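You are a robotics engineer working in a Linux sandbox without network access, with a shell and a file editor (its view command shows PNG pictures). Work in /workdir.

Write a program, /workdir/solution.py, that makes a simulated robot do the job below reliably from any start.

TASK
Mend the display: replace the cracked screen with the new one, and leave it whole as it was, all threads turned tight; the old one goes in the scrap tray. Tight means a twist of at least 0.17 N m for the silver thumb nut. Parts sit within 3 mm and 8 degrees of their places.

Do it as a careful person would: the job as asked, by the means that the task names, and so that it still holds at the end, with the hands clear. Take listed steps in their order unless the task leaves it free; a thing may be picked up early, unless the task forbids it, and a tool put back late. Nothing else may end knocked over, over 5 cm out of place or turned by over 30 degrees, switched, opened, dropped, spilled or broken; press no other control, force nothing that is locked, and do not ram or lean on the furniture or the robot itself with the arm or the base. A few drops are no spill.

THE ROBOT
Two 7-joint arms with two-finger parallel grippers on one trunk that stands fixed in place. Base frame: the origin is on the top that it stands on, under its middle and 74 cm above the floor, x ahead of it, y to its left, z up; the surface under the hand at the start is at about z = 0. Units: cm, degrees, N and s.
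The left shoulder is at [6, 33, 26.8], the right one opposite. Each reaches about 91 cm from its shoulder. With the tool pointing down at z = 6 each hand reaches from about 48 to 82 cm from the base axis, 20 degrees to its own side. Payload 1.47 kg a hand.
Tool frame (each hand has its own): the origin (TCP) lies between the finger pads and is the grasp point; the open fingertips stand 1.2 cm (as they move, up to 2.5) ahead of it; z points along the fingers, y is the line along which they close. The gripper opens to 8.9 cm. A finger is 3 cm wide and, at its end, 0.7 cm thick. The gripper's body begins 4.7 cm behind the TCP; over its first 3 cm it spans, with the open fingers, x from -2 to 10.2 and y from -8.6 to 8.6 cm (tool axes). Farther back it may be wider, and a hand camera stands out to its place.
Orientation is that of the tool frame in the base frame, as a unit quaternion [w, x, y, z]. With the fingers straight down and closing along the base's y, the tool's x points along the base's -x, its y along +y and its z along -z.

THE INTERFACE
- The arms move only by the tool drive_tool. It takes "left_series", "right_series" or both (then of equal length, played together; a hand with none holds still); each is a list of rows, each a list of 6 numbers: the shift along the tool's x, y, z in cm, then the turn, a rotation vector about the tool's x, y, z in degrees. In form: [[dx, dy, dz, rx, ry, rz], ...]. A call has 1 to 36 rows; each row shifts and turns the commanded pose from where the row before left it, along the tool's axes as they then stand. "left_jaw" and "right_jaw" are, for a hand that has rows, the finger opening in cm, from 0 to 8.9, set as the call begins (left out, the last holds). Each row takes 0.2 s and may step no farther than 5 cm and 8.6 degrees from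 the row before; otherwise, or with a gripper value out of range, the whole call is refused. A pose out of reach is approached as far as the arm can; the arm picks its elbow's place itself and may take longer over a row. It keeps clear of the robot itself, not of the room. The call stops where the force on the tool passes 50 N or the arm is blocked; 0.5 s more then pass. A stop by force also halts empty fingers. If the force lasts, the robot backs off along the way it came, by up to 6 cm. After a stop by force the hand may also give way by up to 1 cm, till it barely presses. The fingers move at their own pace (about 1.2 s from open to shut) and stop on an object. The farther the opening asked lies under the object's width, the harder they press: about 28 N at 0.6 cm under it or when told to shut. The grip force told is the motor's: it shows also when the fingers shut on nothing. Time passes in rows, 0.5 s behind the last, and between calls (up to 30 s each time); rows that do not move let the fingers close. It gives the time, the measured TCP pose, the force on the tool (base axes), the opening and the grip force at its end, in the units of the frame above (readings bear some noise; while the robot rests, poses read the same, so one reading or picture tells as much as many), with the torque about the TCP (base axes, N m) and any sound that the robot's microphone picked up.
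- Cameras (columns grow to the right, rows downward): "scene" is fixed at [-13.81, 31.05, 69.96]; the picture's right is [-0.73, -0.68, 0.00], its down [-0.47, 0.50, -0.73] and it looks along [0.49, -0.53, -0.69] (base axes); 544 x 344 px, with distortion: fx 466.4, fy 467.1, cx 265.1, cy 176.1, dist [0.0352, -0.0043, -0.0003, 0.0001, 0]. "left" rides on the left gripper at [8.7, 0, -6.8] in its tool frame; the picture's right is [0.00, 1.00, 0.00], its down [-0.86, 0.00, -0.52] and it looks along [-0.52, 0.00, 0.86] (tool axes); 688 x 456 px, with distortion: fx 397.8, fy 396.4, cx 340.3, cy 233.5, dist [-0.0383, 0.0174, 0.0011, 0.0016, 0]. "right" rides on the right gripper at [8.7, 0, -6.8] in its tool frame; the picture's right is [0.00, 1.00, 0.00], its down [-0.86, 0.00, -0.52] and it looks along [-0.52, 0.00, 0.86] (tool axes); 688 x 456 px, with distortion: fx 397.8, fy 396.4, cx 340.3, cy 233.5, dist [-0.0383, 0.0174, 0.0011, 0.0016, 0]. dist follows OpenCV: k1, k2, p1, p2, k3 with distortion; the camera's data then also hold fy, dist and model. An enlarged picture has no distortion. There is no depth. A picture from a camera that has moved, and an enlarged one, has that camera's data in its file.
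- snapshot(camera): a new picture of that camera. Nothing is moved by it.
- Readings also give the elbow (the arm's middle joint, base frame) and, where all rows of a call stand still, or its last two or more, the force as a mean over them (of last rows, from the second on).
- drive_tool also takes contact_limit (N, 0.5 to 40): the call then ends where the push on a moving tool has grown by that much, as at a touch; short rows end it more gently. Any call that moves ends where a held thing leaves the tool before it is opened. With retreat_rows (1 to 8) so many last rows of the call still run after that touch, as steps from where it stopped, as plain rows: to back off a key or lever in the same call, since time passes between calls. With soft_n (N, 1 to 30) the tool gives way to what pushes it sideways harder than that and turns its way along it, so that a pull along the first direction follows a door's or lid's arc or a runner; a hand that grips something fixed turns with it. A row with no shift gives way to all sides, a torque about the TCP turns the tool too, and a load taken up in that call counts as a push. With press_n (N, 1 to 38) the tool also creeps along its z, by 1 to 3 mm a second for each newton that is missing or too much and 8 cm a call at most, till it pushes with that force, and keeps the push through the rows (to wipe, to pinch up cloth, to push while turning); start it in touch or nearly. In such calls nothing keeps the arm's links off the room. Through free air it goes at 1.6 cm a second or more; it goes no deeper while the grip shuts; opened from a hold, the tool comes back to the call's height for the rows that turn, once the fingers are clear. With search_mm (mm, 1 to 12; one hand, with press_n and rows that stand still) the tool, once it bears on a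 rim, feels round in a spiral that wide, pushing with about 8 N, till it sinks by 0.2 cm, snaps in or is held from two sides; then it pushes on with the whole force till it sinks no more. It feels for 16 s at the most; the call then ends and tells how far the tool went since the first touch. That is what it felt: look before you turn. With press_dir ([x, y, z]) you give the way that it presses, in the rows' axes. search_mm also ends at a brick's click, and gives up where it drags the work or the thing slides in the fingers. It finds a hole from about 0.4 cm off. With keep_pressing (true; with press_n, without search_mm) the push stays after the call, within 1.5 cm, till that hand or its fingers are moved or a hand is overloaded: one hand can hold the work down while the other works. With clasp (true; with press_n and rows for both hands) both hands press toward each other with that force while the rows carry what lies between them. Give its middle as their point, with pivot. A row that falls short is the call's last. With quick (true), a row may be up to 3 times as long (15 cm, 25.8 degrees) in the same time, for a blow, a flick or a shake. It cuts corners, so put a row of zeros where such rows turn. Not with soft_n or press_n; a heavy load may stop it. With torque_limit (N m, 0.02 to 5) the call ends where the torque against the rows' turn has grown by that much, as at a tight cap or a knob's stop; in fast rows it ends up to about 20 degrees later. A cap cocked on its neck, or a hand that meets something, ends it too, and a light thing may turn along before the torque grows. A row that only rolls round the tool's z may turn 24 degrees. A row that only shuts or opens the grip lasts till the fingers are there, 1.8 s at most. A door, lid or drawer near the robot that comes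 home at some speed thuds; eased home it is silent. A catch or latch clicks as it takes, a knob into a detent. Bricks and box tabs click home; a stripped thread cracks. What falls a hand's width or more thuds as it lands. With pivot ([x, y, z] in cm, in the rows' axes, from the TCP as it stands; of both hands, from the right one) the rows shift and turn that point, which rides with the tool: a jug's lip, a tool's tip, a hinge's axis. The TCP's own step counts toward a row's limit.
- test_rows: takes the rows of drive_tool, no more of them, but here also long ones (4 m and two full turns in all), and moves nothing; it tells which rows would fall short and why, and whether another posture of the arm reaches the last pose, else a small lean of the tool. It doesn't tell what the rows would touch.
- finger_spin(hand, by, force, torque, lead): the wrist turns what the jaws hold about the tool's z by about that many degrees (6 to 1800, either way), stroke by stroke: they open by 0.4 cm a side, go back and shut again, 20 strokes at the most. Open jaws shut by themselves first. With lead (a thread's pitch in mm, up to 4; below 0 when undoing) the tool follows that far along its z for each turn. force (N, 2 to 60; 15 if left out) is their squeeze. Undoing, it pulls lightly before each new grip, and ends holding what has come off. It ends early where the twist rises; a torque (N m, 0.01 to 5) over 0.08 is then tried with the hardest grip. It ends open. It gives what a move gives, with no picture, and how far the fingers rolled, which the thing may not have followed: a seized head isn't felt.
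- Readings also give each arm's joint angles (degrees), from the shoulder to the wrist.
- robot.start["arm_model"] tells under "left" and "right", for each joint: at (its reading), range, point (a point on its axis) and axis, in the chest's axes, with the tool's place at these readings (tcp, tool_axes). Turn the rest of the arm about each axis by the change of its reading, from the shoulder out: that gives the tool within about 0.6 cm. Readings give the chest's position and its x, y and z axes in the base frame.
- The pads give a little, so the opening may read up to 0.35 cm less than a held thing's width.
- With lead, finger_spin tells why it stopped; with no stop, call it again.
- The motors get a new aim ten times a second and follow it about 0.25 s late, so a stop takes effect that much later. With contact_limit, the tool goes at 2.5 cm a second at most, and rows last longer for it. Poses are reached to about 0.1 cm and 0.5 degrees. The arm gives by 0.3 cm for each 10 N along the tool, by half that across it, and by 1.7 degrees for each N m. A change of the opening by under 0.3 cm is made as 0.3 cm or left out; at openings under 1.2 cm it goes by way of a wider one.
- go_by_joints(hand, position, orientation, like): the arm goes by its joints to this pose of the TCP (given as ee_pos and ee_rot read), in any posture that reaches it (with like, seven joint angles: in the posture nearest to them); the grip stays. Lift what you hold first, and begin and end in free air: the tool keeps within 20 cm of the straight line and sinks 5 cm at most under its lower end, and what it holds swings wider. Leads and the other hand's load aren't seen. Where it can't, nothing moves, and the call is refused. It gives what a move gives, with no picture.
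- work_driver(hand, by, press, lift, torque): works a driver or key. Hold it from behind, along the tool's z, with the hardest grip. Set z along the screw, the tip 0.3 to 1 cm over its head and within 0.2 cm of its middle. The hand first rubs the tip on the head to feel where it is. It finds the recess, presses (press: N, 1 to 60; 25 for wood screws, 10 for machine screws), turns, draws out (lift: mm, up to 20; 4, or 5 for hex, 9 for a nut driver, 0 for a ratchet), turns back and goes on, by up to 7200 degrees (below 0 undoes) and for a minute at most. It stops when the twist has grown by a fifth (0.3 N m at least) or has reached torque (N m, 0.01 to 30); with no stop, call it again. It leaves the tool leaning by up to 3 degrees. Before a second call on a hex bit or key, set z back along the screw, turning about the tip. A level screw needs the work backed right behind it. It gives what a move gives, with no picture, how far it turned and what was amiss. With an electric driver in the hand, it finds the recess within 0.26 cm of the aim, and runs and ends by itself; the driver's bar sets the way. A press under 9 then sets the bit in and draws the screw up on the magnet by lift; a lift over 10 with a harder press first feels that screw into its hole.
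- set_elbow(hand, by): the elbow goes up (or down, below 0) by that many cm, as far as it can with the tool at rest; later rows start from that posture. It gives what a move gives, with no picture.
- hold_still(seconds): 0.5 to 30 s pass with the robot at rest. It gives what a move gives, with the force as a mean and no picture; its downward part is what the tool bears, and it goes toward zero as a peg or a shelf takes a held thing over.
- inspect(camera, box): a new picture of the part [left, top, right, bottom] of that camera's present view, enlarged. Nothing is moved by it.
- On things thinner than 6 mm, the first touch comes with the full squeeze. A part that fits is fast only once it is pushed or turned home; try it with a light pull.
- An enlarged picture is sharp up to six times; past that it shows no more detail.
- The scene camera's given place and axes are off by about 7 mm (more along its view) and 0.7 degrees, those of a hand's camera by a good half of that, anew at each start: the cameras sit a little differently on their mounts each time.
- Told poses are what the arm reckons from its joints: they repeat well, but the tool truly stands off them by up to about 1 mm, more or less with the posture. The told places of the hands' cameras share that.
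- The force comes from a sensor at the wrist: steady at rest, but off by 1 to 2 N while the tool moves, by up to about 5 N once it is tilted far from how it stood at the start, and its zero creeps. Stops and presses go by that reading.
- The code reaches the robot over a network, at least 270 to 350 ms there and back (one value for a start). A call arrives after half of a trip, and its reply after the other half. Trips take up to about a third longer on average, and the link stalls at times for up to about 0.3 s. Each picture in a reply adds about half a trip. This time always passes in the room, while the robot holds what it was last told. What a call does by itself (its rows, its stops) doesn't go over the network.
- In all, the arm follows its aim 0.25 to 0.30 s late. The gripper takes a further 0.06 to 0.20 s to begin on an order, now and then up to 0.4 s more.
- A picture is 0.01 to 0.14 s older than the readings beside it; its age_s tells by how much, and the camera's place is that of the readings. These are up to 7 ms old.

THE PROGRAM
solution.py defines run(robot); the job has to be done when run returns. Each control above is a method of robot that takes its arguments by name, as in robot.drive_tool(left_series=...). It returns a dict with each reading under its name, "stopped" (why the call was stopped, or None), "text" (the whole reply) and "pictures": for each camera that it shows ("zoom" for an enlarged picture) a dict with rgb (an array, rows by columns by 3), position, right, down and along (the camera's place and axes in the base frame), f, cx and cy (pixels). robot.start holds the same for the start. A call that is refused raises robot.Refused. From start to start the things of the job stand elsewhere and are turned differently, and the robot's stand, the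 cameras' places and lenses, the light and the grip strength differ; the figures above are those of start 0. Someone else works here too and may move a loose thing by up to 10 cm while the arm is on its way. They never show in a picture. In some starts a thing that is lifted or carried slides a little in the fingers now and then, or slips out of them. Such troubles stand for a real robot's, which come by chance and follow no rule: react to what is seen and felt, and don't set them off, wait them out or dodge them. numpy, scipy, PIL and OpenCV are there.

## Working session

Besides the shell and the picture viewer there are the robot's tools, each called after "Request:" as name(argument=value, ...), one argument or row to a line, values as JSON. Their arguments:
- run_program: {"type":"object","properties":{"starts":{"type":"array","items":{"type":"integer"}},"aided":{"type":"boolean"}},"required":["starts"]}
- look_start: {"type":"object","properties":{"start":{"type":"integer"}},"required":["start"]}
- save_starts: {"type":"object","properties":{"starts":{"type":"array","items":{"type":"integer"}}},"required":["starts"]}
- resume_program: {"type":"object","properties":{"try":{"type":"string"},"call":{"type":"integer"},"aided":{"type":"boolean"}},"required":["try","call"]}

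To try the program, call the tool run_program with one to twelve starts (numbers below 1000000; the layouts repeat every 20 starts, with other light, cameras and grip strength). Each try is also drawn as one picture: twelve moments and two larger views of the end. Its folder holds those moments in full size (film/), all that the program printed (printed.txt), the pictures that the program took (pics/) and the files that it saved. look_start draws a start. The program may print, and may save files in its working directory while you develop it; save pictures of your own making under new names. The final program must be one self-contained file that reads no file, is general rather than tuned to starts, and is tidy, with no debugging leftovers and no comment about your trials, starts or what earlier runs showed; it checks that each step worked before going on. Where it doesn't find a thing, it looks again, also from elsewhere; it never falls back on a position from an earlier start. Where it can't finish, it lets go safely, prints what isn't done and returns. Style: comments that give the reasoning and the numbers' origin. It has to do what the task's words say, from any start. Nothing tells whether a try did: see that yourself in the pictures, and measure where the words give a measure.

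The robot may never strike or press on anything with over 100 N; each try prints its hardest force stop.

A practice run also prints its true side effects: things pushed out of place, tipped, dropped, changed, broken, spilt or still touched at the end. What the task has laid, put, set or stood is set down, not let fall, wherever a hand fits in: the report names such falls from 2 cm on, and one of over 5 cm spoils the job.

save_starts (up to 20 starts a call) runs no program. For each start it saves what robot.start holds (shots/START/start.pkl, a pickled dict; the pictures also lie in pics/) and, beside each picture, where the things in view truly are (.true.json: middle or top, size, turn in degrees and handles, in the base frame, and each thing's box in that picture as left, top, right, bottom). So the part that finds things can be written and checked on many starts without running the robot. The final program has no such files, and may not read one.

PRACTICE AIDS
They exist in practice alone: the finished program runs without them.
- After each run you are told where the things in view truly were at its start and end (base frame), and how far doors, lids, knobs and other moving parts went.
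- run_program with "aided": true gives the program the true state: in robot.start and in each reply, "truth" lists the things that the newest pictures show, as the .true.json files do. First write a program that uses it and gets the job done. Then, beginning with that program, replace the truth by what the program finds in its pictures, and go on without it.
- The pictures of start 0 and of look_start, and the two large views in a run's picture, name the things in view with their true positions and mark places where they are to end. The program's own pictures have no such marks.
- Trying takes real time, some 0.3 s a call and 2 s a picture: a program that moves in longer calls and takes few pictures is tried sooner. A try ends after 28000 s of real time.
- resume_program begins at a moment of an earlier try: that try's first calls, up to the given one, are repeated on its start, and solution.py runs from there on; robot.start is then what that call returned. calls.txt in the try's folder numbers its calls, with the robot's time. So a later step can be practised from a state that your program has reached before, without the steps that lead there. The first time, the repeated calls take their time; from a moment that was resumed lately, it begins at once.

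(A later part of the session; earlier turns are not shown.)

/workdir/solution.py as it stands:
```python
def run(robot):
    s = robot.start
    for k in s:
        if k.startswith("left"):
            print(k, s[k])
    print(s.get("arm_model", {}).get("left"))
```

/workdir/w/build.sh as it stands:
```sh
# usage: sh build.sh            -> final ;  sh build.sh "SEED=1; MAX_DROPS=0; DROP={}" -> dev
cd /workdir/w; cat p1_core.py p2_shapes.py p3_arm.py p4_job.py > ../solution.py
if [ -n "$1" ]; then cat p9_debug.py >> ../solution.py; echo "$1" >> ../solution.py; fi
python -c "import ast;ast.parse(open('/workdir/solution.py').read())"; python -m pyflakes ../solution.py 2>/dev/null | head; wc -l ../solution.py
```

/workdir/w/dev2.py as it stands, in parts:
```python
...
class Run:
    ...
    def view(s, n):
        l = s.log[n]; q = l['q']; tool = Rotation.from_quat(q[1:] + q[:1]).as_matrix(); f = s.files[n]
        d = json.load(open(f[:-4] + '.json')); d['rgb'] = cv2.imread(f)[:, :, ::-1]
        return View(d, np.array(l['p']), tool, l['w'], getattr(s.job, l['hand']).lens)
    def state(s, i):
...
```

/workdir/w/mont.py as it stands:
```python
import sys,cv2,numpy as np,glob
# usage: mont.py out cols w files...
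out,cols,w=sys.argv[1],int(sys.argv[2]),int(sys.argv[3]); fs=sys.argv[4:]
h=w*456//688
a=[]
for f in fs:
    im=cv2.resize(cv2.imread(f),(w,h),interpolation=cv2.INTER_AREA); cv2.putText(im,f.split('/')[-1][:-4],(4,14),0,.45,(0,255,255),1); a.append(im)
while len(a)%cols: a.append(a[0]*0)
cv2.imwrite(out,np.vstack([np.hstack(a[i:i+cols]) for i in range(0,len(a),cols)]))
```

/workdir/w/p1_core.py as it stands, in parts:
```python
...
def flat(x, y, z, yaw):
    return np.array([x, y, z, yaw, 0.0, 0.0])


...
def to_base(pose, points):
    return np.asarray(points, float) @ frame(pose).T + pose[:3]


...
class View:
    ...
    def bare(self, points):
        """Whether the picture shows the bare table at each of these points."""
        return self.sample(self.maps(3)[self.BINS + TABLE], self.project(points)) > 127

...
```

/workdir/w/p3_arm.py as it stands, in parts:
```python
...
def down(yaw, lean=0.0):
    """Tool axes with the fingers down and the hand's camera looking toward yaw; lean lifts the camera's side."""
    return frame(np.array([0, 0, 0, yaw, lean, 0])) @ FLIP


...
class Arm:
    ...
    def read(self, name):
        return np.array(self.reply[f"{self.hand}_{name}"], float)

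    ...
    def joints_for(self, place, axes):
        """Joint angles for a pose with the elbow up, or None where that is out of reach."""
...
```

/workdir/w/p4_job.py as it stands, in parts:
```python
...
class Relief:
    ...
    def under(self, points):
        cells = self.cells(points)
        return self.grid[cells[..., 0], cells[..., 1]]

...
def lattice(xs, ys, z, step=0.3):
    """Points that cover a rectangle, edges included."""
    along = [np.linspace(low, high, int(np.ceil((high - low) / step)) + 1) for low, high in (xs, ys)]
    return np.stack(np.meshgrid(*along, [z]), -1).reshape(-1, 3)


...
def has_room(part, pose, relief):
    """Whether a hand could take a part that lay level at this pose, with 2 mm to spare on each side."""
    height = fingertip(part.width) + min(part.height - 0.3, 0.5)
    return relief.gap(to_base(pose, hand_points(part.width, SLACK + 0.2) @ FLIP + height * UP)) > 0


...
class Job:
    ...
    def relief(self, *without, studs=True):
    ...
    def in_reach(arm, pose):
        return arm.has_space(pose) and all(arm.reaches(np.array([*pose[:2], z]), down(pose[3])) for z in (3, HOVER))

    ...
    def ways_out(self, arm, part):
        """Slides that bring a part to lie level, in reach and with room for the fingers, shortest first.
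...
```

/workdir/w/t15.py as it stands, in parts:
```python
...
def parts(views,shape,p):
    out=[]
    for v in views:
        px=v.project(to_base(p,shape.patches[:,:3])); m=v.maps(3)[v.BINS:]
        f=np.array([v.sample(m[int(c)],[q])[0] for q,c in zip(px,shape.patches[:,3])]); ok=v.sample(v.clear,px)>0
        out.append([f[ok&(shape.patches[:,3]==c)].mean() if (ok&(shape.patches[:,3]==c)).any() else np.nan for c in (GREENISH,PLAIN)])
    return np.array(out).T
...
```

```bash
cd /workdir/w; cat p1_core.py
```

```text
"""Mends the panel display: replaces its cracked screen with the new one.

The display is a stack on two studs: screen, window, bezel and two thumb nuts. The left hand
takes the stack apart, lays the cracked screen in the scrap tray (by way of the right hand where
the tray is out of its reach), builds the stack up again and tightens the nuts by the wrist's torque.
Things are found by fitting their outlines to pictures of the hand's camera, whose mount is
calibrated first. Each step is checked by sight or by touch, and a part that has been moved or
has slipped is sought anew. Units are cm, degrees, N and N m, in the base frame.
"""
import contextlib
import itertools
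import re

import cv2
import numpy as np
from scipy.optimize import least_squares
from scipy.spatial.transform import Rotation

UP = np.array([0.0, 0.0, 1.0])


# ---------------------------------------------------------------- poses

def frame(pose):
    """Axes (as columns) of one or many poses [x, y, z, yaw, pitch, roll]."""
    pose = np.asarray(pose)
    angles = np.radians(np.moveaxis(pose[..., 3:], -1, 0))
    (ca, cb, cc), (sa, sb, sc) = np.cos(angles), np.sin(angles)
    cells = [ca * cb, ca * sb * sc - sa * cc, ca * sb * cc + sa * sc,
             sa * cb, sa * sb * sc + ca * cc, sa * sb * cc - ca * sc,
             -sb, cb * sc, cb * cc]
    return np.stack(cells, -1).reshape(pose.shape[:-1] + (3, 3))


def pose_of(place, axes):
    return np.r_[place, Rotation.from_matrix(axes).as_euler("ZYX", degrees=True)]


def flat(x, y, z, yaw):
    return np.array([x, y, z, yaw, 0.0, 0.0])


def shifted(pose, by):
    """The pose changed by [along, across, up, yaw, pitch, roll]; by may hold many changes."""
    by = np.asarray(by, float)
    if by.shape[-1] < 6:
        by = np.r_[by, np.zeros(6 - len(by))]
    c, s = np.cos(np.radians(pose[3])), np.sin(np.radians(pose[3]))
    out = pose + by
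    out[..., 0] = pose[0] + c * by[..., 0] - s * by[..., 1]
    out[..., 1] = pose[1] + s * by[..., 0] + c * by[..., 1]
    return out


def to_base(pose, points):
    return np.asarray(points, float) @ frame(pose).T + pose[:3]


def to_own(pose, points):
    return (np.asarray(points, float) - pose[:3]) @ frame(pose)


def tilt(pose):
    return np.degrees(np.arccos(np.clip(frame(pose)[2, 2], -1, 1)))


def wrap(angle, period=360.0):
    return (angle + period / 2) % period - period / 2


def apart(a, b):
    return float(np.hypot(a[0] - b[0], a[1] - b[1]))


def fingertip(opening):
    """How far the fingertips stand ahead of the TCP. The fingers swing on 5.5 cm links:
    1.28 cm when open, 2.6 cm when shut, as felt against the table."""
    return np.sqrt(5.5 ** 2 - (opening / 2 - 0.9) ** 2) - 2.92


# ---------------------------------------------------------------- shapes

TABLE, DARK, LIGHT, WARM, GREENISH, PLAIN = range(6)


class Shape:
    """A thing as the camera knows it: points on its edges and patches of its colours.
    Its origin is the middle of its underside and its x runs along its length.
    A match of at least sure counts as the thing; clutter in its place stays below that."""

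    def __init__(self, length, width, height, sure):
        self.size = np.array([length, width, height])
        self.sure = sure
        self.edges = np.zeros((0, 7))     # x, y, z, outward x, outward y, wall, shade
        self.patches = np.zeros((0, 4))   # x, y, z, colour class

    def _add(self, xy, outward, z, wall, shade):
        rest = np.tile([wall, shade], (len(xy), 1))
        self.edges = np.vstack([self.edges, np.c_[xy, np.full(len(xy), z), outward, rest]])
        return self

    def box(self, x0, x1, y0, y1, z, wall=0.0, shade=0, hollow=False, sides="xXyY", count=24):
        """A rectangle at height z, with count points a side. A wall of that depth hangs from it,
        whose foot is the outline when it faces the camera. Shade is 1 where the outward side
        is known to be the brighter and -1 where it is the darker."""
        for side in sides:
            lo, hi = (y0, y1) if side in "xX" else (x0, x1)
            run = np.linspace(lo, hi, count + 2)[1:-1]
            at = np.full(len(run), {"x": x0, "X": x1, "y": y0, "Y": y1}[side])
            sign = (1 if side.isupper() else -1) * (-1 if hollow else 1)
            xy, outward = (np.c_[at, run], [sign, 0]) if side in "xX" else (np.c_[run, at], [0, sign])
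            self._add(xy, np.tile(outward, (len(run), 1)), z, wall, shade)
        return self

    def ring(self, x, radius, z, wall=0.0, shade=0, count=12):
        turn = np.arange(count) * 2 * np.pi / count
        outward = np.c_[np.cos(turn), np.sin(turn)]
        return self._add(outward * radius + [x, 0], outward, z, wall, shade)

    def paint(self, colour, xs, ys, z):
        self.patches = np.vstack([self.patches, [(x, y, z, colour) for x in xs for y in ys]])
        return self

    def outline(self, eye, pick=slice(None)):
        """Edge points and the directions of their edges as seen from eye (own axes, one or many)."""
        edges = self.edges[pick]
        outward = np.c_[edges[:, 3:5], np.zeros(len(edges))]
        facing = eye @ outward.T > (edges[:, :3] * outward).sum(1)
        return edges[:, :3] - (facing * edges[:, 5])[..., None] * UP, np.cross(UP, outward)


# ---------------------------------------------------------------- pictures

class View:
    """One picture of a hand camera, undistorted, with the fingers masked out."""

    BINS = 8

    def __init__(self, picture, tcp, tool, opening, lens):
        self.lens = lens
        self.focal = np.array([picture["f"], picture.get("fy", picture["f"])])
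        self.centre = np.array([picture["cx"], picture["cy"]])
        matrix = np.array([[self.focal[0], 0, self.centre[0]], [0, self.focal[1], self.centre[1]], [0, 0, 1]])
        dist = np.array(picture.get("dist", np.zeros(5)), float)
        rgb = np.asarray(picture["rgb"], np.float32)
        self.rgb = cv2.undistort(rgb, matrix, dist)
        self.told_place = np.array(picture["position"], float)
        told_axes = np.array([picture["right"], picture["down"], picture["along"]]).T
        self.told_axes = Rotation.from_matrix(told_axes).as_matrix()
        clear = (cv2.undistort(np.ones(rgb.shape[:2], np.float32), matrix, dist) > 0.99).astype(np.uint8)
        tip = fingertip(opening)
        for side in (-1, 1):
            # A finger is 3 cm wide and 0.7 cm thick at its end and thickens toward its links.
            corners = [(x, side * (opening / 2 + y), z) for x in (-1.5, 1.5)
                       for y, z in ((0, tip - 0.1), (0.6, tip - 0.1), (0, -4.5), (1.4, -4.5), (1.0, tip - 2.0))]
            pixels = self.project(tcp + np.array(corners) @ tool.T)
            cv2.fillConvexPoly(clear, cv2.convexHull(np.int32(np.round(pixels))), 0)
        self.clear = cv2.erode(clear, np.ones((5, 5), np.uint8), borderValue=0)
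        self.smooth = cv2.GaussianBlur(self.rgb, (0, 0), 0.8)
        self._maps = {}

    def camera(self, error=None):
        """True place and axes: the told ones, corrected by the mount's error."""
        error = self.lens.error if error is None else error
        turn = Rotation.from_rotvec(np.radians(error[3:])).as_matrix()
        return self.told_place + self.told_axes @ error[:3], self.told_axes @ turn

    def project(self, points, error=None):
        place, axes = self.camera(error)
        seen = (points - place) @ axes
        return seen[..., :2] / np.maximum(seen[..., 2:], 0.5) * self.focal + self.centre

    @staticmethod
    def sample(image, pixels):
        pixels = np.asarray(pixels, np.float32)
        grid = pixels if pixels.ndim == 3 else pixels[None]
        found = cv2.remap(image, grid, None, cv2.INTER_LINEAR)
        return found if pixels.ndim == 3 else found[0]

    def colours(self):
        """Per pixel and colour class, how much the pixel looks like it, from 0 to 1."""
        tone, level = tone_and_level(cv2.GaussianBlur(self.rgb, (0, 0), 1.5))
        off = np.linalg.norm(tone - self.lens.table_tone, axis=-1) / np.linalg.norm(self.lens.table_tone)
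        table = np.clip((0.6 - off) / 0.3, 0, 1)
        warm = np.clip((tone[..., 0] - 0.15) / 0.25, 0, 1)
        dark = np.clip((1.05 - level / self.lens.table_level) / 0.35, 0, 1)
        rest = (1 - table) * (1 - warm)
        # The window makes whatever lies behind it 2 to 6 % greener; the circuit board is far greener.
        # Greys are 0.47 warmer than the table. Through the window the table looks halfway to grey,
        # which counts as much; the cream jig and rack lie beyond grey and are green of themselves.
        warmer, green = np.moveaxis(tone - self.lens.table_tone, -1, 0)
        green = green + np.interp(warmer, [0.04, 0.2, 0.43, 0.47, 1.47], [0, 0.02, 0, 0, -0.4])
        greenish = np.clip((green - 0.004) / 0.02, 0, 1) * (green < 0.15)
        return table, rest * dark, rest * (1 - dark), warm, greenish, 1 - greenish

    def edge_strength(self):
        """Per direction, a soft 0..1 measure of an edge; 4 grey levels a pixel count half,
        which is well over the grain and under the clear window's faint outline."""
        soft = cv2.GaussianBlur(self.rgb, (0, 0), 1.2)
        gx, gy = (cv2.Sobel(soft, cv2.CV_32F, *d, scale=1 / 8) for d in ((1, 0), (0, 1)))
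        xx, yy, xy = (gx * gx).sum(-1), (gy * gy).sum(-1), (gx * gy).sum(-1)
        power = np.hypot(xx - yy, 2 * xy)
        angle = np.arctan2(2 * xy, xx - yy) / 2
        ridge = power >= 0.55 * cv2.dilate(power, np.ones((3, 3), np.uint8))
        strength = power / (power + 4.0 ** 2) * ridge * self.clear
        return [strength * np.clip(1.6 - np.abs(wrap(angle * self.BINS / np.pi - k, self.BINS)), 0, 1)
                for k in range(self.BINS)]

    def maps(self, reach):
        """Edge and colour maps that forgive a miss of about reach pixels, stacked for lookups.
        They run from 0 to 255, since bytes take a quarter of the memory."""
        reach = int(np.clip(round(reach), 1, 24))
        if not self._maps:
            self._maps[0] = [[cv2.convertScaleAbs(layer, alpha=255) for layer in make()]
                             for make in (self.edge_strength, self.colours)]
        if reach not in self._maps:
            edges, colours = self._maps[0]
            disc = cv2.getStructuringElement(cv2.MORPH_ELLIPSE, (reach // 2 * 2 + 1,) * 2)
            layers = [cv2.GaussianBlur(cv2.dilate(e, disc), (0, 0), 0.3 + reach / 3) for e in edges]
            layers += [cv2.GaussianBlur(c, (0, 0), reach / 2) for c in colours]
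            # What is hidden or out of the picture speaks neither for nor against a pose.
            self._maps = {0: self._maps[0], reach: np.where(self.clear, np.uint8(layers), np.uint8(89))}
        return self._maps[reach]

    def score(self, shape, poses, slack):
        """How well each of many poses matches, when edges may be missed by about slack cm."""
        place, axes = self.camera()
        maps = self.maps(slack * self.focal[0] / np.linalg.norm(np.median(poses[:, :3], 0) - place))
        rows, columns = maps.shape[1:]
        pick = np.linspace(0, len(shape.edges) - 1, min(len(shape.edges), 72)).astype(int)

        def look_up(seen, layer):
            depth = np.maximum(seen[..., 2], 0.5)
            u = np.clip(seen[..., 0] / depth * self.focal[0] + self.centre[0] + 0.5, 0, columns - 1)
            v = np.clip(seen[..., 1] / depth * self.focal[1] + self.centre[1] + 0.5, 0, rows - 1)
            return maps[layer, v.astype(np.int32), u.astype(np.int32)].mean(1) / 255

        scores = []
        for batch in np.array_split(poses, len(poses) // 2000 + 1):
            own = frame(batch)
            turn = np.float32(own.transpose(0, 2, 1) @ axes)
            origin = np.float32((batch[:, :3] - place) @ axes)[:, None]
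            points, run = shape.outline(((place - batch[:, :3])[:, None] @ own)[:, 0], pick)
            seen, run = np.float32(points) @ turn + origin, np.float32(run) @ turn
            du, dv = (run[..., k] * seen[..., 2] - seen[..., k] * run[..., 2] for k in (0, 1))
            layer = np.rint(np.arctan2(du, -dv) * (self.BINS / np.pi)).astype(np.int32) % self.BINS
            score = look_up(seen, layer)
            if len(shape.patches):
                seen = np.float32(shape.patches[:, :3]) @ turn + origin
                score = 0.6 * score + 0.4 * look_up(seen, self.BINS + shape.patches[:, 3].astype(int))
            scores.append(score)
        return np.concatenate(scores)

    def colour_match(self, shape, pose):
        """For each of the shape's colour patches that can be seen, how well it has its colour."""
        pixels = self.project(to_base(pose, shape.patches[:, :3]))
        maps = self.maps(3)[self.BINS:]
        found = [self.sample(maps[int(colour)], [pixel])[0] for pixel, colour in zip(pixels, shape.patches[:, 3])]
        return np.array(found)[self.sample(self.clear, pixels) > 0] / 255

    def bare(self, points):
        """Whether the picture shows the bare table at each of these points."""
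        return self.sample(self.maps(3)[self.BINS + TABLE], self.project(points)) > 127

    def match(self, shape, pose, reach, error=None):
        """Seeks each edge point of the shape across its edge, up to reach pixels off. Gives the
        visible points (own axes), where they were seen, the directions sought in and a weight."""
        points, run = shape.outline(to_own(pose, self.camera(error)[0]))
        at, ahead, beside = (self.project(to_base(pose, points + 0.01 * d), error) for d in (0, run, np.cross(run, UP)))
        run = (ahead - at) / np.maximum(np.linalg.norm(ahead - at, axis=1, keepdims=True), 1e-9)
        across = np.c_[-run[:, 1], run[:, 0]]
        across *= np.where(((beside - at) * across).sum(1, keepdims=True) < 0, -1, 1)
        steps = np.arange(-reach - 1.0, reach + 1.1, 0.5)
        line = at[:, None] + steps[:, None] * across[:, None]
        profile = sum(self.sample(self.smooth, line + k * run[:, None]) for k in (-1.5, 0, 1.5)) / 3
        slope = profile[:, 2:] - profile[:, :-2]
        shade = shape.edges[:, 6:7]
        strength = np.linalg.norm(slope, axis=2) * (shade * slope.sum(2) >= 0)
        before, peak, after = strength[:, :-2], strength[:, 1:-1], strength[:, 2:]
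        offsets = steps[2:-2]
        is_peak = (peak >= before) & (peak > after) & (peak > 2.5)
        best = np.argmax(is_peak * np.sqrt(peak) * np.exp(-(offsets / reach) ** 2), 1)
        before, peak, after, is_peak = (a[np.arange(len(best)), best] for a in (before, peak, after, is_peak))
        offset = offsets[best] + 0.25 * (before - after) / np.minimum(before - 2 * peak + after, -1e-6)
        visible = self.sample(self.clear, at) > 0
        weight = is_peak * peak / (peak + 4.0)
        return points[visible], (at + offset[:, None] * across)[visible], across[visible], weight[visible]


def tone_and_level(rgb):
    """Hue and saturation as two numbers that shade hardly changes, and the grey level."""
    level = rgb.mean(-1)
    tone = np.stack([rgb[..., 0] - rgb[..., 2], rgb[..., 1] - (rgb[..., 0] + rgb[..., 2]) / 2], -1)
    return tone / (level[..., None] + 20), level


class Lens:
    """What is learnt about one hand camera: its mount's error and how the table looks in it."""

    def __init__(self):
        self.error = np.zeros(6)
        self.table_tone = None
        self.table_level = None

    def learn_table(self, view):
        """The table fills most of a picture from above, so its colour is the commonest."""
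        tone, level = tone_and_level(view.smooth[view.clear > 0][::7])
        counts, xs, ys = np.histogram2d(tone[:, 0], tone[:, 1], 40, [[-1.5, 1.5]] * 2)
        counts[18:22, 18:22] = 0    # greys: the leaflet, the floor and the robot
        i, j = np.unravel_index(np.argmax(cv2.blur(counts, (3, 3))), counts.shape)
        near = np.linalg.norm(tone - [xs[i:i + 2].mean(), ys[j:j + 2].mean()], axis=1) < 0.15
        self.table_tone, self.table_level = np.median(tone[near], 0), np.median(level[near])


# ---------------------------------------------------------------- finding things

def search(views, shape, guess, spread, settle=None):
    """The best matching pose within guess +- spread: random poses, then ever finer rounds about
    the best of them. settle gives many poses their heights and tells which of them can be."""
    rng = np.random.default_rng(0)
    spread = np.array(spread, float)
    length, width, _ = shape.size
    # The change of each number that moves the outline by about 1 cm.
    unit = np.array([1, 1, 1.5, np.degrees(2 / length), np.degrees(3 / length), np.degrees(3 / width)])
    slack = float(np.clip((spread / unit).max() / 3, 0.1, 0.5))
    count = int(np.clip(3 * np.prod(1 + 2 * spread / unit / slack), 1500, 500000))
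    changes = rng.uniform(-1, 1, (count, 6)) * spread
    while True:
        poses = shifted(guess, changes)
        if settle is not None:
            poses[:, 2], keep = settle(poses)
            poses, changes = poses[keep], changes[keep]
        if not len(poses):
            return None
        order = np.argsort(-sum(view.score(shape, poses, slack) for view in views))
        if slack < 0.07:
            return poses[order[0]]
        best = changes[order[:int(np.clip(len(order) / 40, 40, 2500))]]
        noise = rng.normal(size=(16, len(best), 6)) * unit * slack * 0.45
        noise[0] = 0
        changes = np.clip(best + noise, -spread, spread).reshape(-1, 6)
        slack *= 0.6


def refine(views, shape, pose, spread, lens=None):
    """Fits the pose to the edges in the views to a fraction of a pixel; with lens, that camera's
    mount too. Gives the pose and the share of the outline that was seen where it should be."""
    spreads = np.r_[spread, np.full(6, 0.4 if lens else 0)]
    free = spreads > 0

    def unpack(x):
        change = np.zeros(12)
        change[free] = x
        return shifted(pose, change[:6]), lens.error + change[6:] if lens else None

    def misses(x, matches):
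        at, error = unpack(x)
        return np.concatenate([((view.project(to_base(at, points), error) - seen) * across).sum(1)
                               for view, (points, seen, across, _) in zip(views, matches)])

    x = np.zeros(free.sum())
    prior = np.diag(spreads[free] ** -2.0)
    for reach in (4, 3, 2, 2):
        at, error = unpack(x)
        matches = [view.match(shape, at, reach, error) for view in views]
        weight = np.concatenate([found[3] for found in matches])
        for _ in range(3):
            miss = misses(x, matches)
            slopes = np.array([(misses(x + 1e-3 * e, matches) - miss) / 1e-3 for e in np.eye(len(x))])
            trust = weight / (1 + (miss / (0.35 * reach)) ** 2) ** 2
            x -= np.linalg.solve((slopes * trust) @ slopes.T + prior, (slopes * trust) @ miss + prior @ x)
    hits = np.sum((weight > 0) & (np.abs(misses(x, matches)) < 1.5))
    at, error = unpack(x)
    if lens:
        lens.error = error
    # A thing that is more than half hidden can't get a full share.
    return at, hits / max(len(weight), 0.5 * len(shape.edges) * len(views))


def locate(views, shape, guess, spread, settle=None):
    """Pose of a thing within guess +- spread, and from 0 to 1 how well edges and colours match."""
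    pose = search(views, shape, guess, spread, settle)
    if pose is None:
        return guess, 0.0
    pose, share = refine(views, shape, pose, spread)
    if not len(shape.patches):
        return pose, share
    colours = np.concatenate([view.colour_match(shape, pose) for view in views])
    return pose, np.sqrt(share * colours.sum() / max(len(colours), 1))
```

```bash
cd /workdir/w; cat p2_shapes.py; cat resume.py
```

```text
# ---------------------------------------------------------------- the things
# Sizes in cm, measured on the things themselves in rectified pictures.

STUD_X, STUD_TOP = 5.6, 5.1


def nut_shape():
    # A twelve-sided nut, 2.4 across its corners and 2.32 across its flats.
    shape = Shape(2.32, 2.32, 1.5, sure=0.85).ring(0, 1.185, 1.5, count=36).ring(0, 0.32, 1.5, shade=1)
    return shape.paint(LIGHT, (-0.6, 0.6), (-0.6, 0.6), 1.5)


class TumbledNut(Shape):
    """The nut from any side: a head of 2.4 by 1.0 on a hub of 1.4 by 0.5. It is nearly round,
    so its outline turns with the eye and changes only with the eye's height."""

    def __init__(self):
        super().__init__(2.32, 2.32, 1.5, sure=0.8)

        def arc(radius, z, span, count):
            turn = np.radians(np.linspace(-span, span, count))
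            return [(radius * c, radius * s, z, -s, c, 0) for c, s in zip(np.cos(turn), np.sin(turn))]

        def flanks(radius, *heights):
            return [(0.07 * radius, side * radius, z, 0, 0, 1) for side in (-1, 1) for z in heights]

        head, hub = flanks(1.18, 0.7, 0.85, 1.0, 1.15, 1.3), flanks(0.7, 0.12, 0.25, 0.38)
        above = arc(1.18, 1.5, 172, 24) + arc(0.32, 1.5, 160, 9) + arc(1.18, 0.5, 75, 12) + head
        below = arc(1.18, 0.5, 130, 17) + arc(0.32, 0, 160, 9) + arc(1.18, 1.5, 75, 12) + head
        outlines = below + arc(0.7, 0, 167, 14) + hub, above + arc(0.7, 0, 70, 7) + hub, above
        self.outlines = np.array([np.resize(outline, (68, 6)) for outline in outlines])
        self.edges = np.zeros((68, 7))
        self.paint(LIGHT, (-0.55, 0.55), (-0.55, 0.55), 1.0)

    def outline(self, eye, pick=slice(None)):
        # From more than 25 degrees above, the head hides the hub.
        band = np.digitize(np.degrees(np.arctan2(eye[..., 2] - 1.0, np.hypot(eye[..., 0], eye[..., 1]))), [0, 25])
        toward = np.degrees(np.arctan2(eye[..., 1], eye[..., 0]))[..., None] * [0, 0, 0, 1, 0, 0]
        edges, turn = self.outlines[band][..., pick, :], frame(toward).swapaxes(-1, -2)
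        return edges[..., :3] @ turn, edges[..., 3:] @ turn


def bezel_shape():
    shape = Shape(13.2, 6.0, 0.8, sure=0.6).box(-6.6, 6.6, -3, 3, 0.8, wall=0.8, shade=1)
    shape.box(-3.2, 3.2, -2.3, 2.3, 0.8, wall=0.8, hollow=True, count=12)
    shape.ring(-STUD_X, 0.35, 0.8).ring(STUD_X, 0.35, 0.8)
    return shape.paint(DARK, (-6.1, -5, -3.8, 3.8, 5, 6.1), (-2.4, -1.5, 1.5, 2.4), 0.8)


def window_shape():
    shape = Shape(13.0, 5.6, 0.4, sure=0.58).box(-6.5, 6.5, -2.8, 2.8, 0.4, wall=0.4, count=30)
    shape.ring(-STUD_X, 0.35, 0.4).ring(STUD_X, 0.35, 0.4)
    for colour, x, y in ((GREENISH, 6.1, 2.4), (PLAIN, 7.0, 3.3)):
        shape.paint(colour, np.linspace(-5, 5, 6), (-y, y), 0.4).paint(colour, (-x, x), (-1.5, 1.5), 0.4)
    return shape.paint(GREENISH, np.linspace(-4.5, 4.5, 6), (-1, 1), 0.4)


def screen_shape():
    # The slot for the board's plug and the orange flex beside it lie at the screen's -x end.
    # Its frame's sides and bevel mirror the table, so only the top face counts.
    shape = Shape(12.8, 5.2, 0.8, sure=0.75).box(-6.39, 6.39, -2.58, 2.58, 0.8)
    shape.box(-3.3, 3.3, -2.4, 2.4, 0.8, shade=1, sides="xX", count=16)
    shape.box(-4.65, -3.8, -1.8, 0.2, 0.8, shade=1, sides="x", count=6)
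    shape.ring(-STUD_X, 0.37, 0.8, count=8).ring(STUD_X, 0.37, 0.8, count=8)
    shape.paint(LIGHT, (-5.6, 4, 5.6), (-1.6, 1.6), 0.8).paint(DARK, (-2.5, 0), (-1.5, 1.5), 0.8)
    return shape.paint(WARM, (-3.53,), (-1.5, -1, -0.5, 0), 0.8)


def screen_back_shape():
    shape = Shape(12.8, 5.2, 0.8, sure=0.75).box(-6.4, 6.4, -2.6, 2.6, 0.8)
    shape.ring(-STUD_X, 0.37, 0.8, count=8).ring(STUD_X, 0.37, 0.8, count=8)
    return shape.paint(LIGHT, (-5.6, -2.5, 0, 2.5, 5.6), (-1.6, 1.6), 0.8)


def studs_shape():
    # Studs 0.6 thick with a tip of 0.4; only the 0.9 cm that stays clear of the bezel is used.
    shape = Shape(2 * STUD_X, 2 * STUD_X, STUD_TOP, sure=0.6)
    for x in (-STUD_X, STUD_X):
        shape.ring(x, 0.2, STUD_TOP)
        for z in (4.4, 4.6, 4.8):
            shape.box(x - 0.05, x + 0.05, -0.3, 0.3, z, sides="yY", count=2)
    return shape


def closed_shape():
    """The display with both nuts on. Their tops are the sharpest marks on the bench."""
    shape = Shape(13.2, 6.0, 5.7, sure=0.7)
    for x in (-STUD_X, STUD_X):
        shape.ring(x, 1.185, 5.7, count=36).paint(LIGHT, (x - 0.6, x + 0.6), (-0.5, 0.5), 5.7)
    shape.box(-3.2, 3.2, -2.3, 2.3, 4.2, count=6).paint(DARK, (-6, -4, 4, 6), (-2.3, 2.3), 4.2)
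    return shape.paint(TABLE, (-11, 11), (-3, 3), 0).paint(TABLE, (-5, 5), (-8, 8), 0)


def rack_shape():
    shape = Shape(20, 10, 1.2, sure=0.6).box(-10, 10, -5, 5, 0.3, wall=0.3, shade=-1)
    for y in (-3.6, 3.6):
        shape.box(-10, 10, y - 0.4, y + 0.4, 1.2, sides="yY", count=12)
    return shape.paint(LIGHT, (-9.5, -2, 2, 6, 9), (-3.6, 0, 3.6), 0.8).paint(TABLE, (-1, 4, 9), (-7, 7), 0)


def tray_shape():
    # Its edges are rounded, so it looks 1 mm smaller all round than it is.
    shape = Shape(19, 12, 2.2, sure=0.6).box(-9.4, 9.4, -5.95, 5.95, 2.2, wall=1.8)
    return shape.paint(WARM, (-9, -4, 4, 9), (-5.6, 5.6), 2.2)


NUT, BEZEL, WINDOW, SCREEN = nut_shape(), bezel_shape(), window_shape(), screen_shape()
STUDS, CLOSED, RACK, TRAY = studs_shape(), closed_shape(), rack_shape(), tray_shape()
TUMBLED_NUT, SCREEN_BACK = TumbledNut(), screen_back_shape()
# usage: python resume.py RUN state_index "python code using job, arm, part"  -> writes solution.py, prints the call to resume from
import sys, json, pickle, subprocess, numpy as np
name, i, code = sys.argv[1], int(sys.argv[2]), sys.argv[3]
j = json.load(open(f'/workdir/runs/{name}/log2.json')); st = j['states'][i]
start = pickle.load(open(f'/workdir/shots/{int(name.split("start")[1]) % 20}/start.pkl', 'rb'))
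def plain(x): return {k: plain(v) for k, v in x.items()} if isinstance(x, dict) else np.asarray(x).tolist()
keep = {k: plain(start[k]) for k in ('arm_model', 'chest axes', 'chest position')}
subprocess.run(['sh', '/workdir/w/build.sh', 'SEED=1; MAX_DROPS=0; DROP={}'])
open('/workdir/solution.py', 'a').write(f'''
ST, LENS, KEEP, CODE = {st!r}, {j['lens']!r}, {keep!r}, {code!r}
def run(robot):
    RNG[0] = np.random.default_rng(0); CALLS[0] = ST['call']
    spy = Spy(robot); spy.start = {{**KEEP, **robot.start}}
    if 'left_ee_pos' not in spy.start: spy.start = {{**KEEP, **robot.hold_still(seconds=0.5)}}
    job = Job(spy)
    for a in (job.left, job.right):
        e, t, l = LENS[a.hand]; a.lens.error = np.array(e); a.lens.table_tone = np.array(t) if t else None; a.lens.table_level = l
    for k in ('display', 'jig', 'rack', 'tray'): setattr(job, k, np.array(ST[k]))
    mk = lambda name, shape, seat, stud=0.0: Part(name, shape, np.array(ST['poses'][name]), seat, stud)
    job.nuts = [mk("first nut", NUT, 4.2, -STUD_X), mk("second nut", NUT, 4.2, STUD_X)]
    job.bezel, job.window, job.old, job.new = mk("bezel", BEZEL, 3.4), mk("window", WINDOW, 3.0), mk("cracked screen", SCREEN, 2.2), mk("new screen", SCREEN, 2.2)
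    job.parts = [*job.nuts, job.bezel, job.window, job.old, job.new]
    job.parking = {{p: np.array(ST['parking'][p.name]) for p in job.parts if p.name in ST.get('parking', {{}})}} or {{n: shifted(job.display, [n.seat[0], -8, 0]) for n in job.nuts}}
    job.leaflet = np.array(ST.get('leaflet', [job.display[0] + 17.5] * 2000))
    job.slot_turned = ST.get('slot_turned', False); job.attempt = 1
    part = next(p for p in job.parts if p.name == ST['part']); arm = getattr(job, ST['hand'])
    try: exec(CODE, dict(globals(), job=job, arm=arm, part=part, robot=robot))
    except Exception: traceback.print_exc(file=sys.stdout)
    json.dump(dict(log=LOG, states=STATES, lens=LENS), open('log2.json', 'w')); print(' ' * 3100 + '.')
''')
print('resume', name, st['call'], st['part'])
```

```bash
cd /workdir/w; cat > t30.py <<'EOF'
exec(open('dev2.py').read())
r = Run('071_start18'); j, part, v = r.state(0)
a = j.left
for spot in ([31,-8.4],[31,-19.6],[36,-8.4],[36,-19.6],[31,-29]):
    print(spot)
    for lean in (30,45,60):
        row=[]
        for yaw in range(0,241,20):
            q=a.joints_for(np.array([*spot,3.0]), down(yaw,lean))
            row.append('   --    ' if q is None else '%4.0f/%4.0f'%(q[4],q[5]))
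        print(lean,' '.join(row))
print(a.joints_for(np.array([31,-8,12.]), down(90)), a.joints_for(np.array([38,-26,33.]), down(180)), a.joints_for(np.array([26,-34,3.]), down(180)))
EOF
python t30.py
```

```text
[31, -8.4]
30   25/  64   35/  54   46/  44   61/  32   78/  20  101/   8   -4/ -18 -104/   7  -81/  19  -62/  31  -48/  42  -36/  53  -26/  63
45   30/  81   42/  69   57/  56   77/  45  103/  33  135/  24   -2/ -47   35/ -44 -106/  32  -80/  43  -59/  55  -44/  67  -32/  79
60   35/  97   48/  83   63/  70   84/  60  111/  52  143/  47   -2/ -75   33/ -69 -115/  51  -87/  58  -66/  69  -49/  82  -36/  96
[31, -19.6]
30   26/  72   34/  59   44/  46   55/  32   66/  19   75/   5    --      -72/  11  -61/  25  -49/  39  -39/  52  -30/  65  -22/  78
45   33/  90   44/  72   58/  56   77/  41  101/  28  136/  15   10/ -34 -118/  21  -89/  34  -68/  48  -51/  63  -39/  80  -29/  99
60   43/ 110   52/  86   68/  69   89/  55  117/  44  151/  37    8/ -59   45/ -55 -104/  49  -79/  61  -60/  76  -47/  95    --    
[36, -8.4]
30   22/  69   32/  59   42/  48   55/  36   70/  24   88/  11  -23/ -15 -102/   4  -81/  16  -63/  29  -49/  41  -38/  53  -28/  63
45   28/  87   39/  74   53/  61   70/  48   94/  36  124/  25  -11/ -43   27/ -42 -111/  29  -84/  40  -63/  53  -47/  66  -34/  79
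60   33/ 105   45/  89   59/  74   79/  62  104/  52  135/  46  -10/ -70   24/ -68 -122/  48  -93/  56  -70/  67  -53/  80  -40/  95
[36, -19.6]
30   24/  79   31/  65   40/  51   50/  37   60/  23   66/   9   12/  -5  -66/   9  -59/  23  -49/  37  -40/  51  -31/  65  -23/  79
45   32/ 101   41/  78   54/  61   71/  45   93/  30  123/  16    1/ -32 -122/  17  -92/  31  -70/  45  -53/  61  -41/  79  -32/ 102
60    --       50/  93   64/  73   83/  58  110/  45  142/  36    1/ -56   38/ -53 -109/  46  -83/  58  -63/  73  -50/  93    --    
[31, -29]
30    --       32/  68   39/  51   46/  36   50/  21   40/   7  -33/   5  -50/  18  -47/  33  -40/  48  -33/  65  -26/  85    --    
45    --       44/  80   56/  58   72/  40   93/  24  122/   7   26/ -23  -98/  20  -76/  37  -59/  55  -46/  75    --        --    
60    --       55/  93   68/  69   89/  51  117/  38  -24/ -46   16/ -47   60/ -45  -94/  48  -72/  65  -57/  87    --        --    
[ 58.62  10.12  -0.   123.58  -0.    46.3  -31.39] None [73.37 61.48  0.   55.31 -0.   63.22 73.35]
```

```bash
cd /workdir/runs; grep -n "DROPPED window" 071_start0/printed.txt; awk 'NR>=60 && NR<=135' 071_start0/printed.txt | cut -c1-230; ls 071_start0/pics | wc -l
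```

```text
40:  DROPPED window at [ 27.95 -14.02   5.68  90.59   0.02   0.  ]
51:  DROPPED window at [27.92 -9.58  6.4  90.69  0.    0.  ]
    #34 recognise NUT [35.88 -8.32  0.   90.16  0.    0.  ] q1.00
    #35 recognise NUT [35.89 -8.33  0.   90.16  0.    0.  ] q1.00
  t493 c241 grip second nut [ 0.   -0.    2.71] ov1.36 h181 l0 F[-0.7  0.3  0.1] w2.19
  t503 c244 lower second nut -0.02
    #36 recognise NUT [39.28 -8.42  0.   90.89  0.    0.  ] q1.00
  t507 c247 lay second nut 
window: there was no room for the fingers; trying again
    #40 seek WINDOW [ 27.68 -14.07   3.    90.73   0.     0.  ] q0.48 LOW 20s
    #40 seek WINDOW [ 28.06 -14.09   2.98  90.43  -0.23 -10.61] q0.53 LOW 9s
    #40 seek WINDOW [31.85 -9.19  1.75 90.88 -0.38 40.5 ] q0.90 13s
    #44 seek WINDOW [31.86 -9.2   1.81 90.89 -0.3  40.79] q0.88 9s
  t580 c286 SOUGHT window EST [31.99 -9.2   1.96] yaw 91 tilt 41
    #45 recognise NUT [39.24 -8.44  0.   90.89  0.    0.  ] q1.00
  t593 c290 drag window 
    #46 recognise NUT [ 35.9  -19.51   0.    90.     0.     0.  ] q1.00
    #47 recognise NUT [ 35.93 -19.52   0.    90.     0.     0.  ] q1.00
  t607 c300 grip first nut [0.03 0.   2.7 ] ov1.37 h91 l0 F[-0.3  0.3  0. ] w2.19
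  t614 c303 lower first nut -0.03
    #48 recognise NUT [ 35.9  -21.49   0.    90.97   0.     0.  ] q1.00
  t617 c306 lay first nut 
window: there was no room for the fingers; trying again
    #52 seek WINDOW [ 28.37 -14.06   3.    90.39   0.     0.  ] q0.50 LOW 28s
    #52 seek WINDOW [ 28.07 -14.04   3.08  90.63   0.1  -10.5 ] q0.54 LOW 6s
    #52 seek WINDOW [31.84 -9.19  1.79 90.92 -0.29 40.58] q0.90 21s
    #56 seek WINDOW [31.85 -9.2   1.77 90.86 -0.37 40.81] q0.89 11s
  t689 c344 SOUGHT window EST [31.98 -9.2   1.92] yaw 91 tilt 41
    #57 recognise NUT [39.23 -8.44  0.   90.89  0.    0.  ] q1.00
  t702 c348 drag window 
window: it lies where the fingers can't take it; trying again
    #61 seek WINDOW [ 28.38 -14.07   3.    90.38   0.     0.  ] q0.51 LOW 15s
    #61 seek WINDOW [ 28.05 -14.09   2.9   90.28  -0.34 -12.49] q0.53 LOW 8s
    #61 seek WINDOW [31.84 -9.2   1.78 90.96 -0.22 40.39] q0.88 15s
    #65 seek WINDOW [31.86 -9.2   1.78 90.9  -0.25 40.61] q0.87 6s
  t774 c386 SOUGHT window EST [31.99 -9.2   1.94] yaw 91 tilt 41
    #66 recognise NUT [39.27 -8.43  0.   90.89  0.    0.  ] q1.00
  t786 c390 drag window 
window: it lies where the fingers can't take it; trying again
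    #70 seek WINDOW [ 27.71 -14.08   3.    90.63   0.     0.  ] q0.49 LOW 14s
    #70 seek WINDOW [ 28.05 -14.09   3.04  90.7    0.35 -10.41] q0.54 LOW 4s
    #70 seek WINDOW [31.84 -9.2   1.77 90.94 -0.33 40.43] q0.88 13s
    #74 seek WINDOW [31.86 -9.2   1.8  90.9  -0.16 40.8 ] q0.87 7s
  t859 c428 SOUGHT window EST [31.99 -9.2   1.95] yaw 91 tilt 41
    #75 recognise NUT [39.25 -8.44  0.   90.89  0.    0.  ] q1.00
  t871 c432 drag window 
window: it lies where the fingers can't take it; trying again
    #79 seek WINDOW [ 28.38 -14.05   3.    90.56   0.     0.  ] q0.51 LOW 14s
    #79 seek WINDOW [ 28.06 -14.04   2.95  90.36  -0.47 -12.51] q0.52 LOW 5s
    #79 seek WINDOW [31.87 -9.17  1.73 90.8  -0.05 40.32] q0.89 12s
    #83 seek WINDOW [31.87 -9.2   1.8  90.95 -0.09 40.79] q0.88 6s
  t942 c469 SOUGHT window EST [32.   -9.2   1.95] yaw 91 tilt 41
    #84 recognise NUT [39.27 -8.43  0.   90.89  0.    0.  ] q1.00
  t954 c473 drag window 
window: it lies where the fingers can't take it; trying again
    #88 seek WINDOW [ 28.38 -14.05   3.    90.4    0.     0.  ] q0.51 LOW 13s
    #88 seek WINDOW [ 28.07 -14.05   3.    90.45  -0.46 -10.46] q0.52 LOW 5s
    #88 seek WINDOW [31.85 -9.2   1.81 90.89 -0.05 40.49] q0.88 13s
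    #92 seek WINDOW [31.86 -9.19  1.8  90.96 -0.14 40.81] q0.88 7s
  t1029 c512 SOUGHT window EST [31.99 -9.19  1.96] yaw 91 tilt 41
    #93 recognise NUT [39.26 -8.43  0.   90.89  0.    0.  ] q1.00
  t1041 c516 drag window 
window: it lies where the fingers can't take it; trying again
    #97 seek WINDOW [ 27.69 -14.06   3.    90.65   0.     0.  ] q0.49 LOW 18s
    #97 seek WINDOW [ 28.05 -14.03   2.98  90.47  -0.93 -11.05] q0.53 LOW 7s
    #97 seek WINDOW [31.85 -9.19  1.77 90.94 -0.27 40.4 ] q0.88 19s
    #101 seek WINDOW [31.86 -9.2   1.78 90.94 -0.27 40.44] q0.88 8s
  t1115 c555 SOUGHT window EST [31.99 -9.2   1.94] yaw 91 tilt 40
    #102 recognise NUT [39.27 -8.43  0.   90.89  0.    0.  ] q1.00
  t1128 c559 drag window 
window: it lies where the fingers can't take it; trying again
    #106 seek WINDOW [ 28.37 -14.07   3.    90.28   0.     0.  ] q0.51 LOW 14s
    #106 seek WINDOW [ 28.07 -14.07   3.07  90.7    0.48 -10.21] q0.55 LOW 7s
    #106 seek WINDOW [31.85 -9.2   1.77 90.95 -0.33 40.58] q0.88 17s
    #110 seek WINDOW [31.85 -9.2   1.77 90.91 -0.21 40.46] q0.88 6s
  t1201 c597 SOUGHT window EST [31.98 -9.2   1.92] yaw 91 tilt 40
    #111 recognise NUT [39.24 -8.43  0.   90.89  0.    0.  ] q1.00
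  t1213 c601 drag window 
302
```

```bash
cd /workdir/w; cat > t31.py <<'EOF'
exec(open('dev2.py').read())
r = Run('071_start0')
for i,s in enumerate(r.states[:5]): print(i, s['view'], s['call'], s['part'], np.round(s['poses'][s['part']],2))
print(' '.join(r.files[i] for i in (53,54,55,56)))
EOF
python t31.py; sed -n 51,60p ../runs/071_start0/printed.txt | cut -c1-200; python mont.py /tmp/m.png 2 688 $(python t31.py | tail -1)
```

```text
0 14 130 window [ 27.98 -13.97   5.68  90.65   0.     0.08]
1 25 187 window [27.89 -6.96  6.37 90.65  0.    0.16]
2 37 248 window [31.88 -9.2   1.79 91.09 -0.03 40.35]
3 49 307 window [31.86 -9.2   1.81 90.89 -0.3  40.79]
4 58 349 window [31.85 -9.2   1.77 90.86 -0.37 40.81]
/workdir/runs/071_start0/pics/373_left.png /workdir/runs/071_start0/pics/377_left.png /workdir/runs/071_start0/pics/382_left.png /workdir/runs/071_start0/pics/387_left.png
  DROPPED window at [27.92 -9.58  6.4  90.69  0.    0.  ]
window: dropped on purpose; trying again
    #28 seek WINDOW [ 28.06 -14.19   3.    90.19   0.     0.  ] q0.49 LOW 49s
    #28 seek WINDOW [ 28.08 -13.95   2.94  90.13  -4.01  -0.7 ] q0.53 LOW 11s
    #28 seek WINDOW [31.89 -9.2   1.74 91.12 -0.39 40.43] q0.85 21s
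    #32 seek WINDOW [31.88 -9.2   1.79 91.09 -0.03 40.35] q0.89 5s
  t467 c226 SOUGHT window EST [32.01 -9.2   1.95] yaw 91 tilt 40
    #33 recognise NUT [35.88 -8.32  0.   90.16  0.    0.  ] q1.00
  t478 c230 drag window 
    #34 recognise NUT [35.88 -8.32  0.   90.16  0.    0.  ] q1.00
```

View /tmp/m.png

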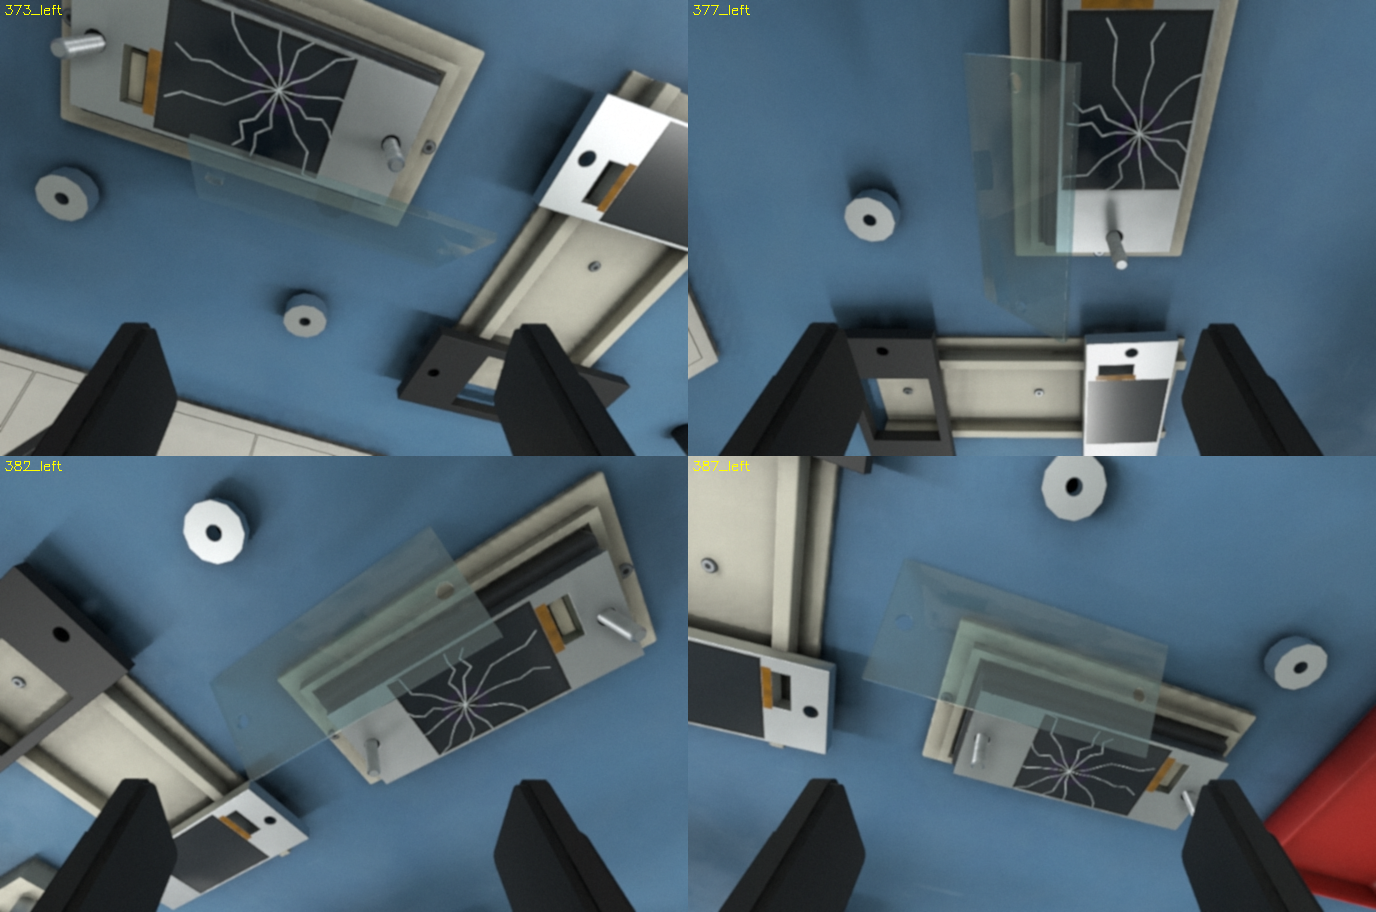

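```bash
cd /workdir/w; cat > t31.py <<'EOF'
exec(open('dev2.py').read())
r = Run('071_start11'); j, part, v = r.state(0); j.overview = r.view(0)
print(j.display, [p.pose for p in j.nuts])
rel = j.relief(part)
room = lattice((-part.length / 2 - 1, part.length / 2 + 1), (-part.width / 2 - 1.8, part.width / 2 + 1.8), 0)
for x in (16,17,18,19,20):
    for y in (-18,-14,-10):
        pose = flat(x,y,0,90); pts = to_base(pose, room)
        print(x,y, not rel.under(pts).any(), j.overview.bare(pts).mean(), has_room(part,pose,rel), j.in_reach(j.left,pose))
print(r.files[0])
r = Run('071_start0'); j, part, v = r.state(4); j.overview = r.view(0)
print([p.pose for p in j.nuts], j.leaflet[650])
print(list(itertools.islice(j.ways_out(j.left, part),5)))
j.parts = j.parts[2:]
print(list(itertools.islice(j.ways_out(j.left, part),5)))
EOF
python t31.py
```

```text
[ 28.14 -14.1    0.    90.09   0.     0.  ] [array([ 36.15, -19.79,   0.  ,  90.4 ,   0.  ,   0.  ]), array([36.16, -8.66,  0.  , 90.32,  0.  ,  0.  ])]
16 -18 True 1.0 True True
16 -14 True 1.0 True True
16 -10 True 1.0 True True
17 -18 True 1.0 True True
17 -14 True 1.0 True True
17 -10 True 1.0 True True
18 -18 True 0.9785539215686274 True True
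18 -14 True 0.9718137254901961 True True
18 -10 True 0.9779411764705882 True True
19 -18 False 0.9068627450980392 True True
19 -14 False 0.8786764705882353 True True
19 -10 False 0.9068627450980392 True True
20 -18 False 0.8308823529411765 False True
20 -14 False 0.7769607843137255 False True
20 -10 False 0.8265931372549019 False True
/workdir/runs/071_start11/pics/009_left.png
[array([ 35.9 , -21.49,   0.  ,  90.97,   0.  ,   0.  ]), array([39.23, -8.44,  0.  , 90.89,  0.  ,  0.  ])] 45.6
[]
[array([5.  , 0.08, 0.  ]), array([ 5.01, -0.42,  0.  ]), array([4.99, 0.58, 0.  ]), array([4.98, 1.07, 0.  ]), array([ 5.01, -0.92,  0.  ])]
```

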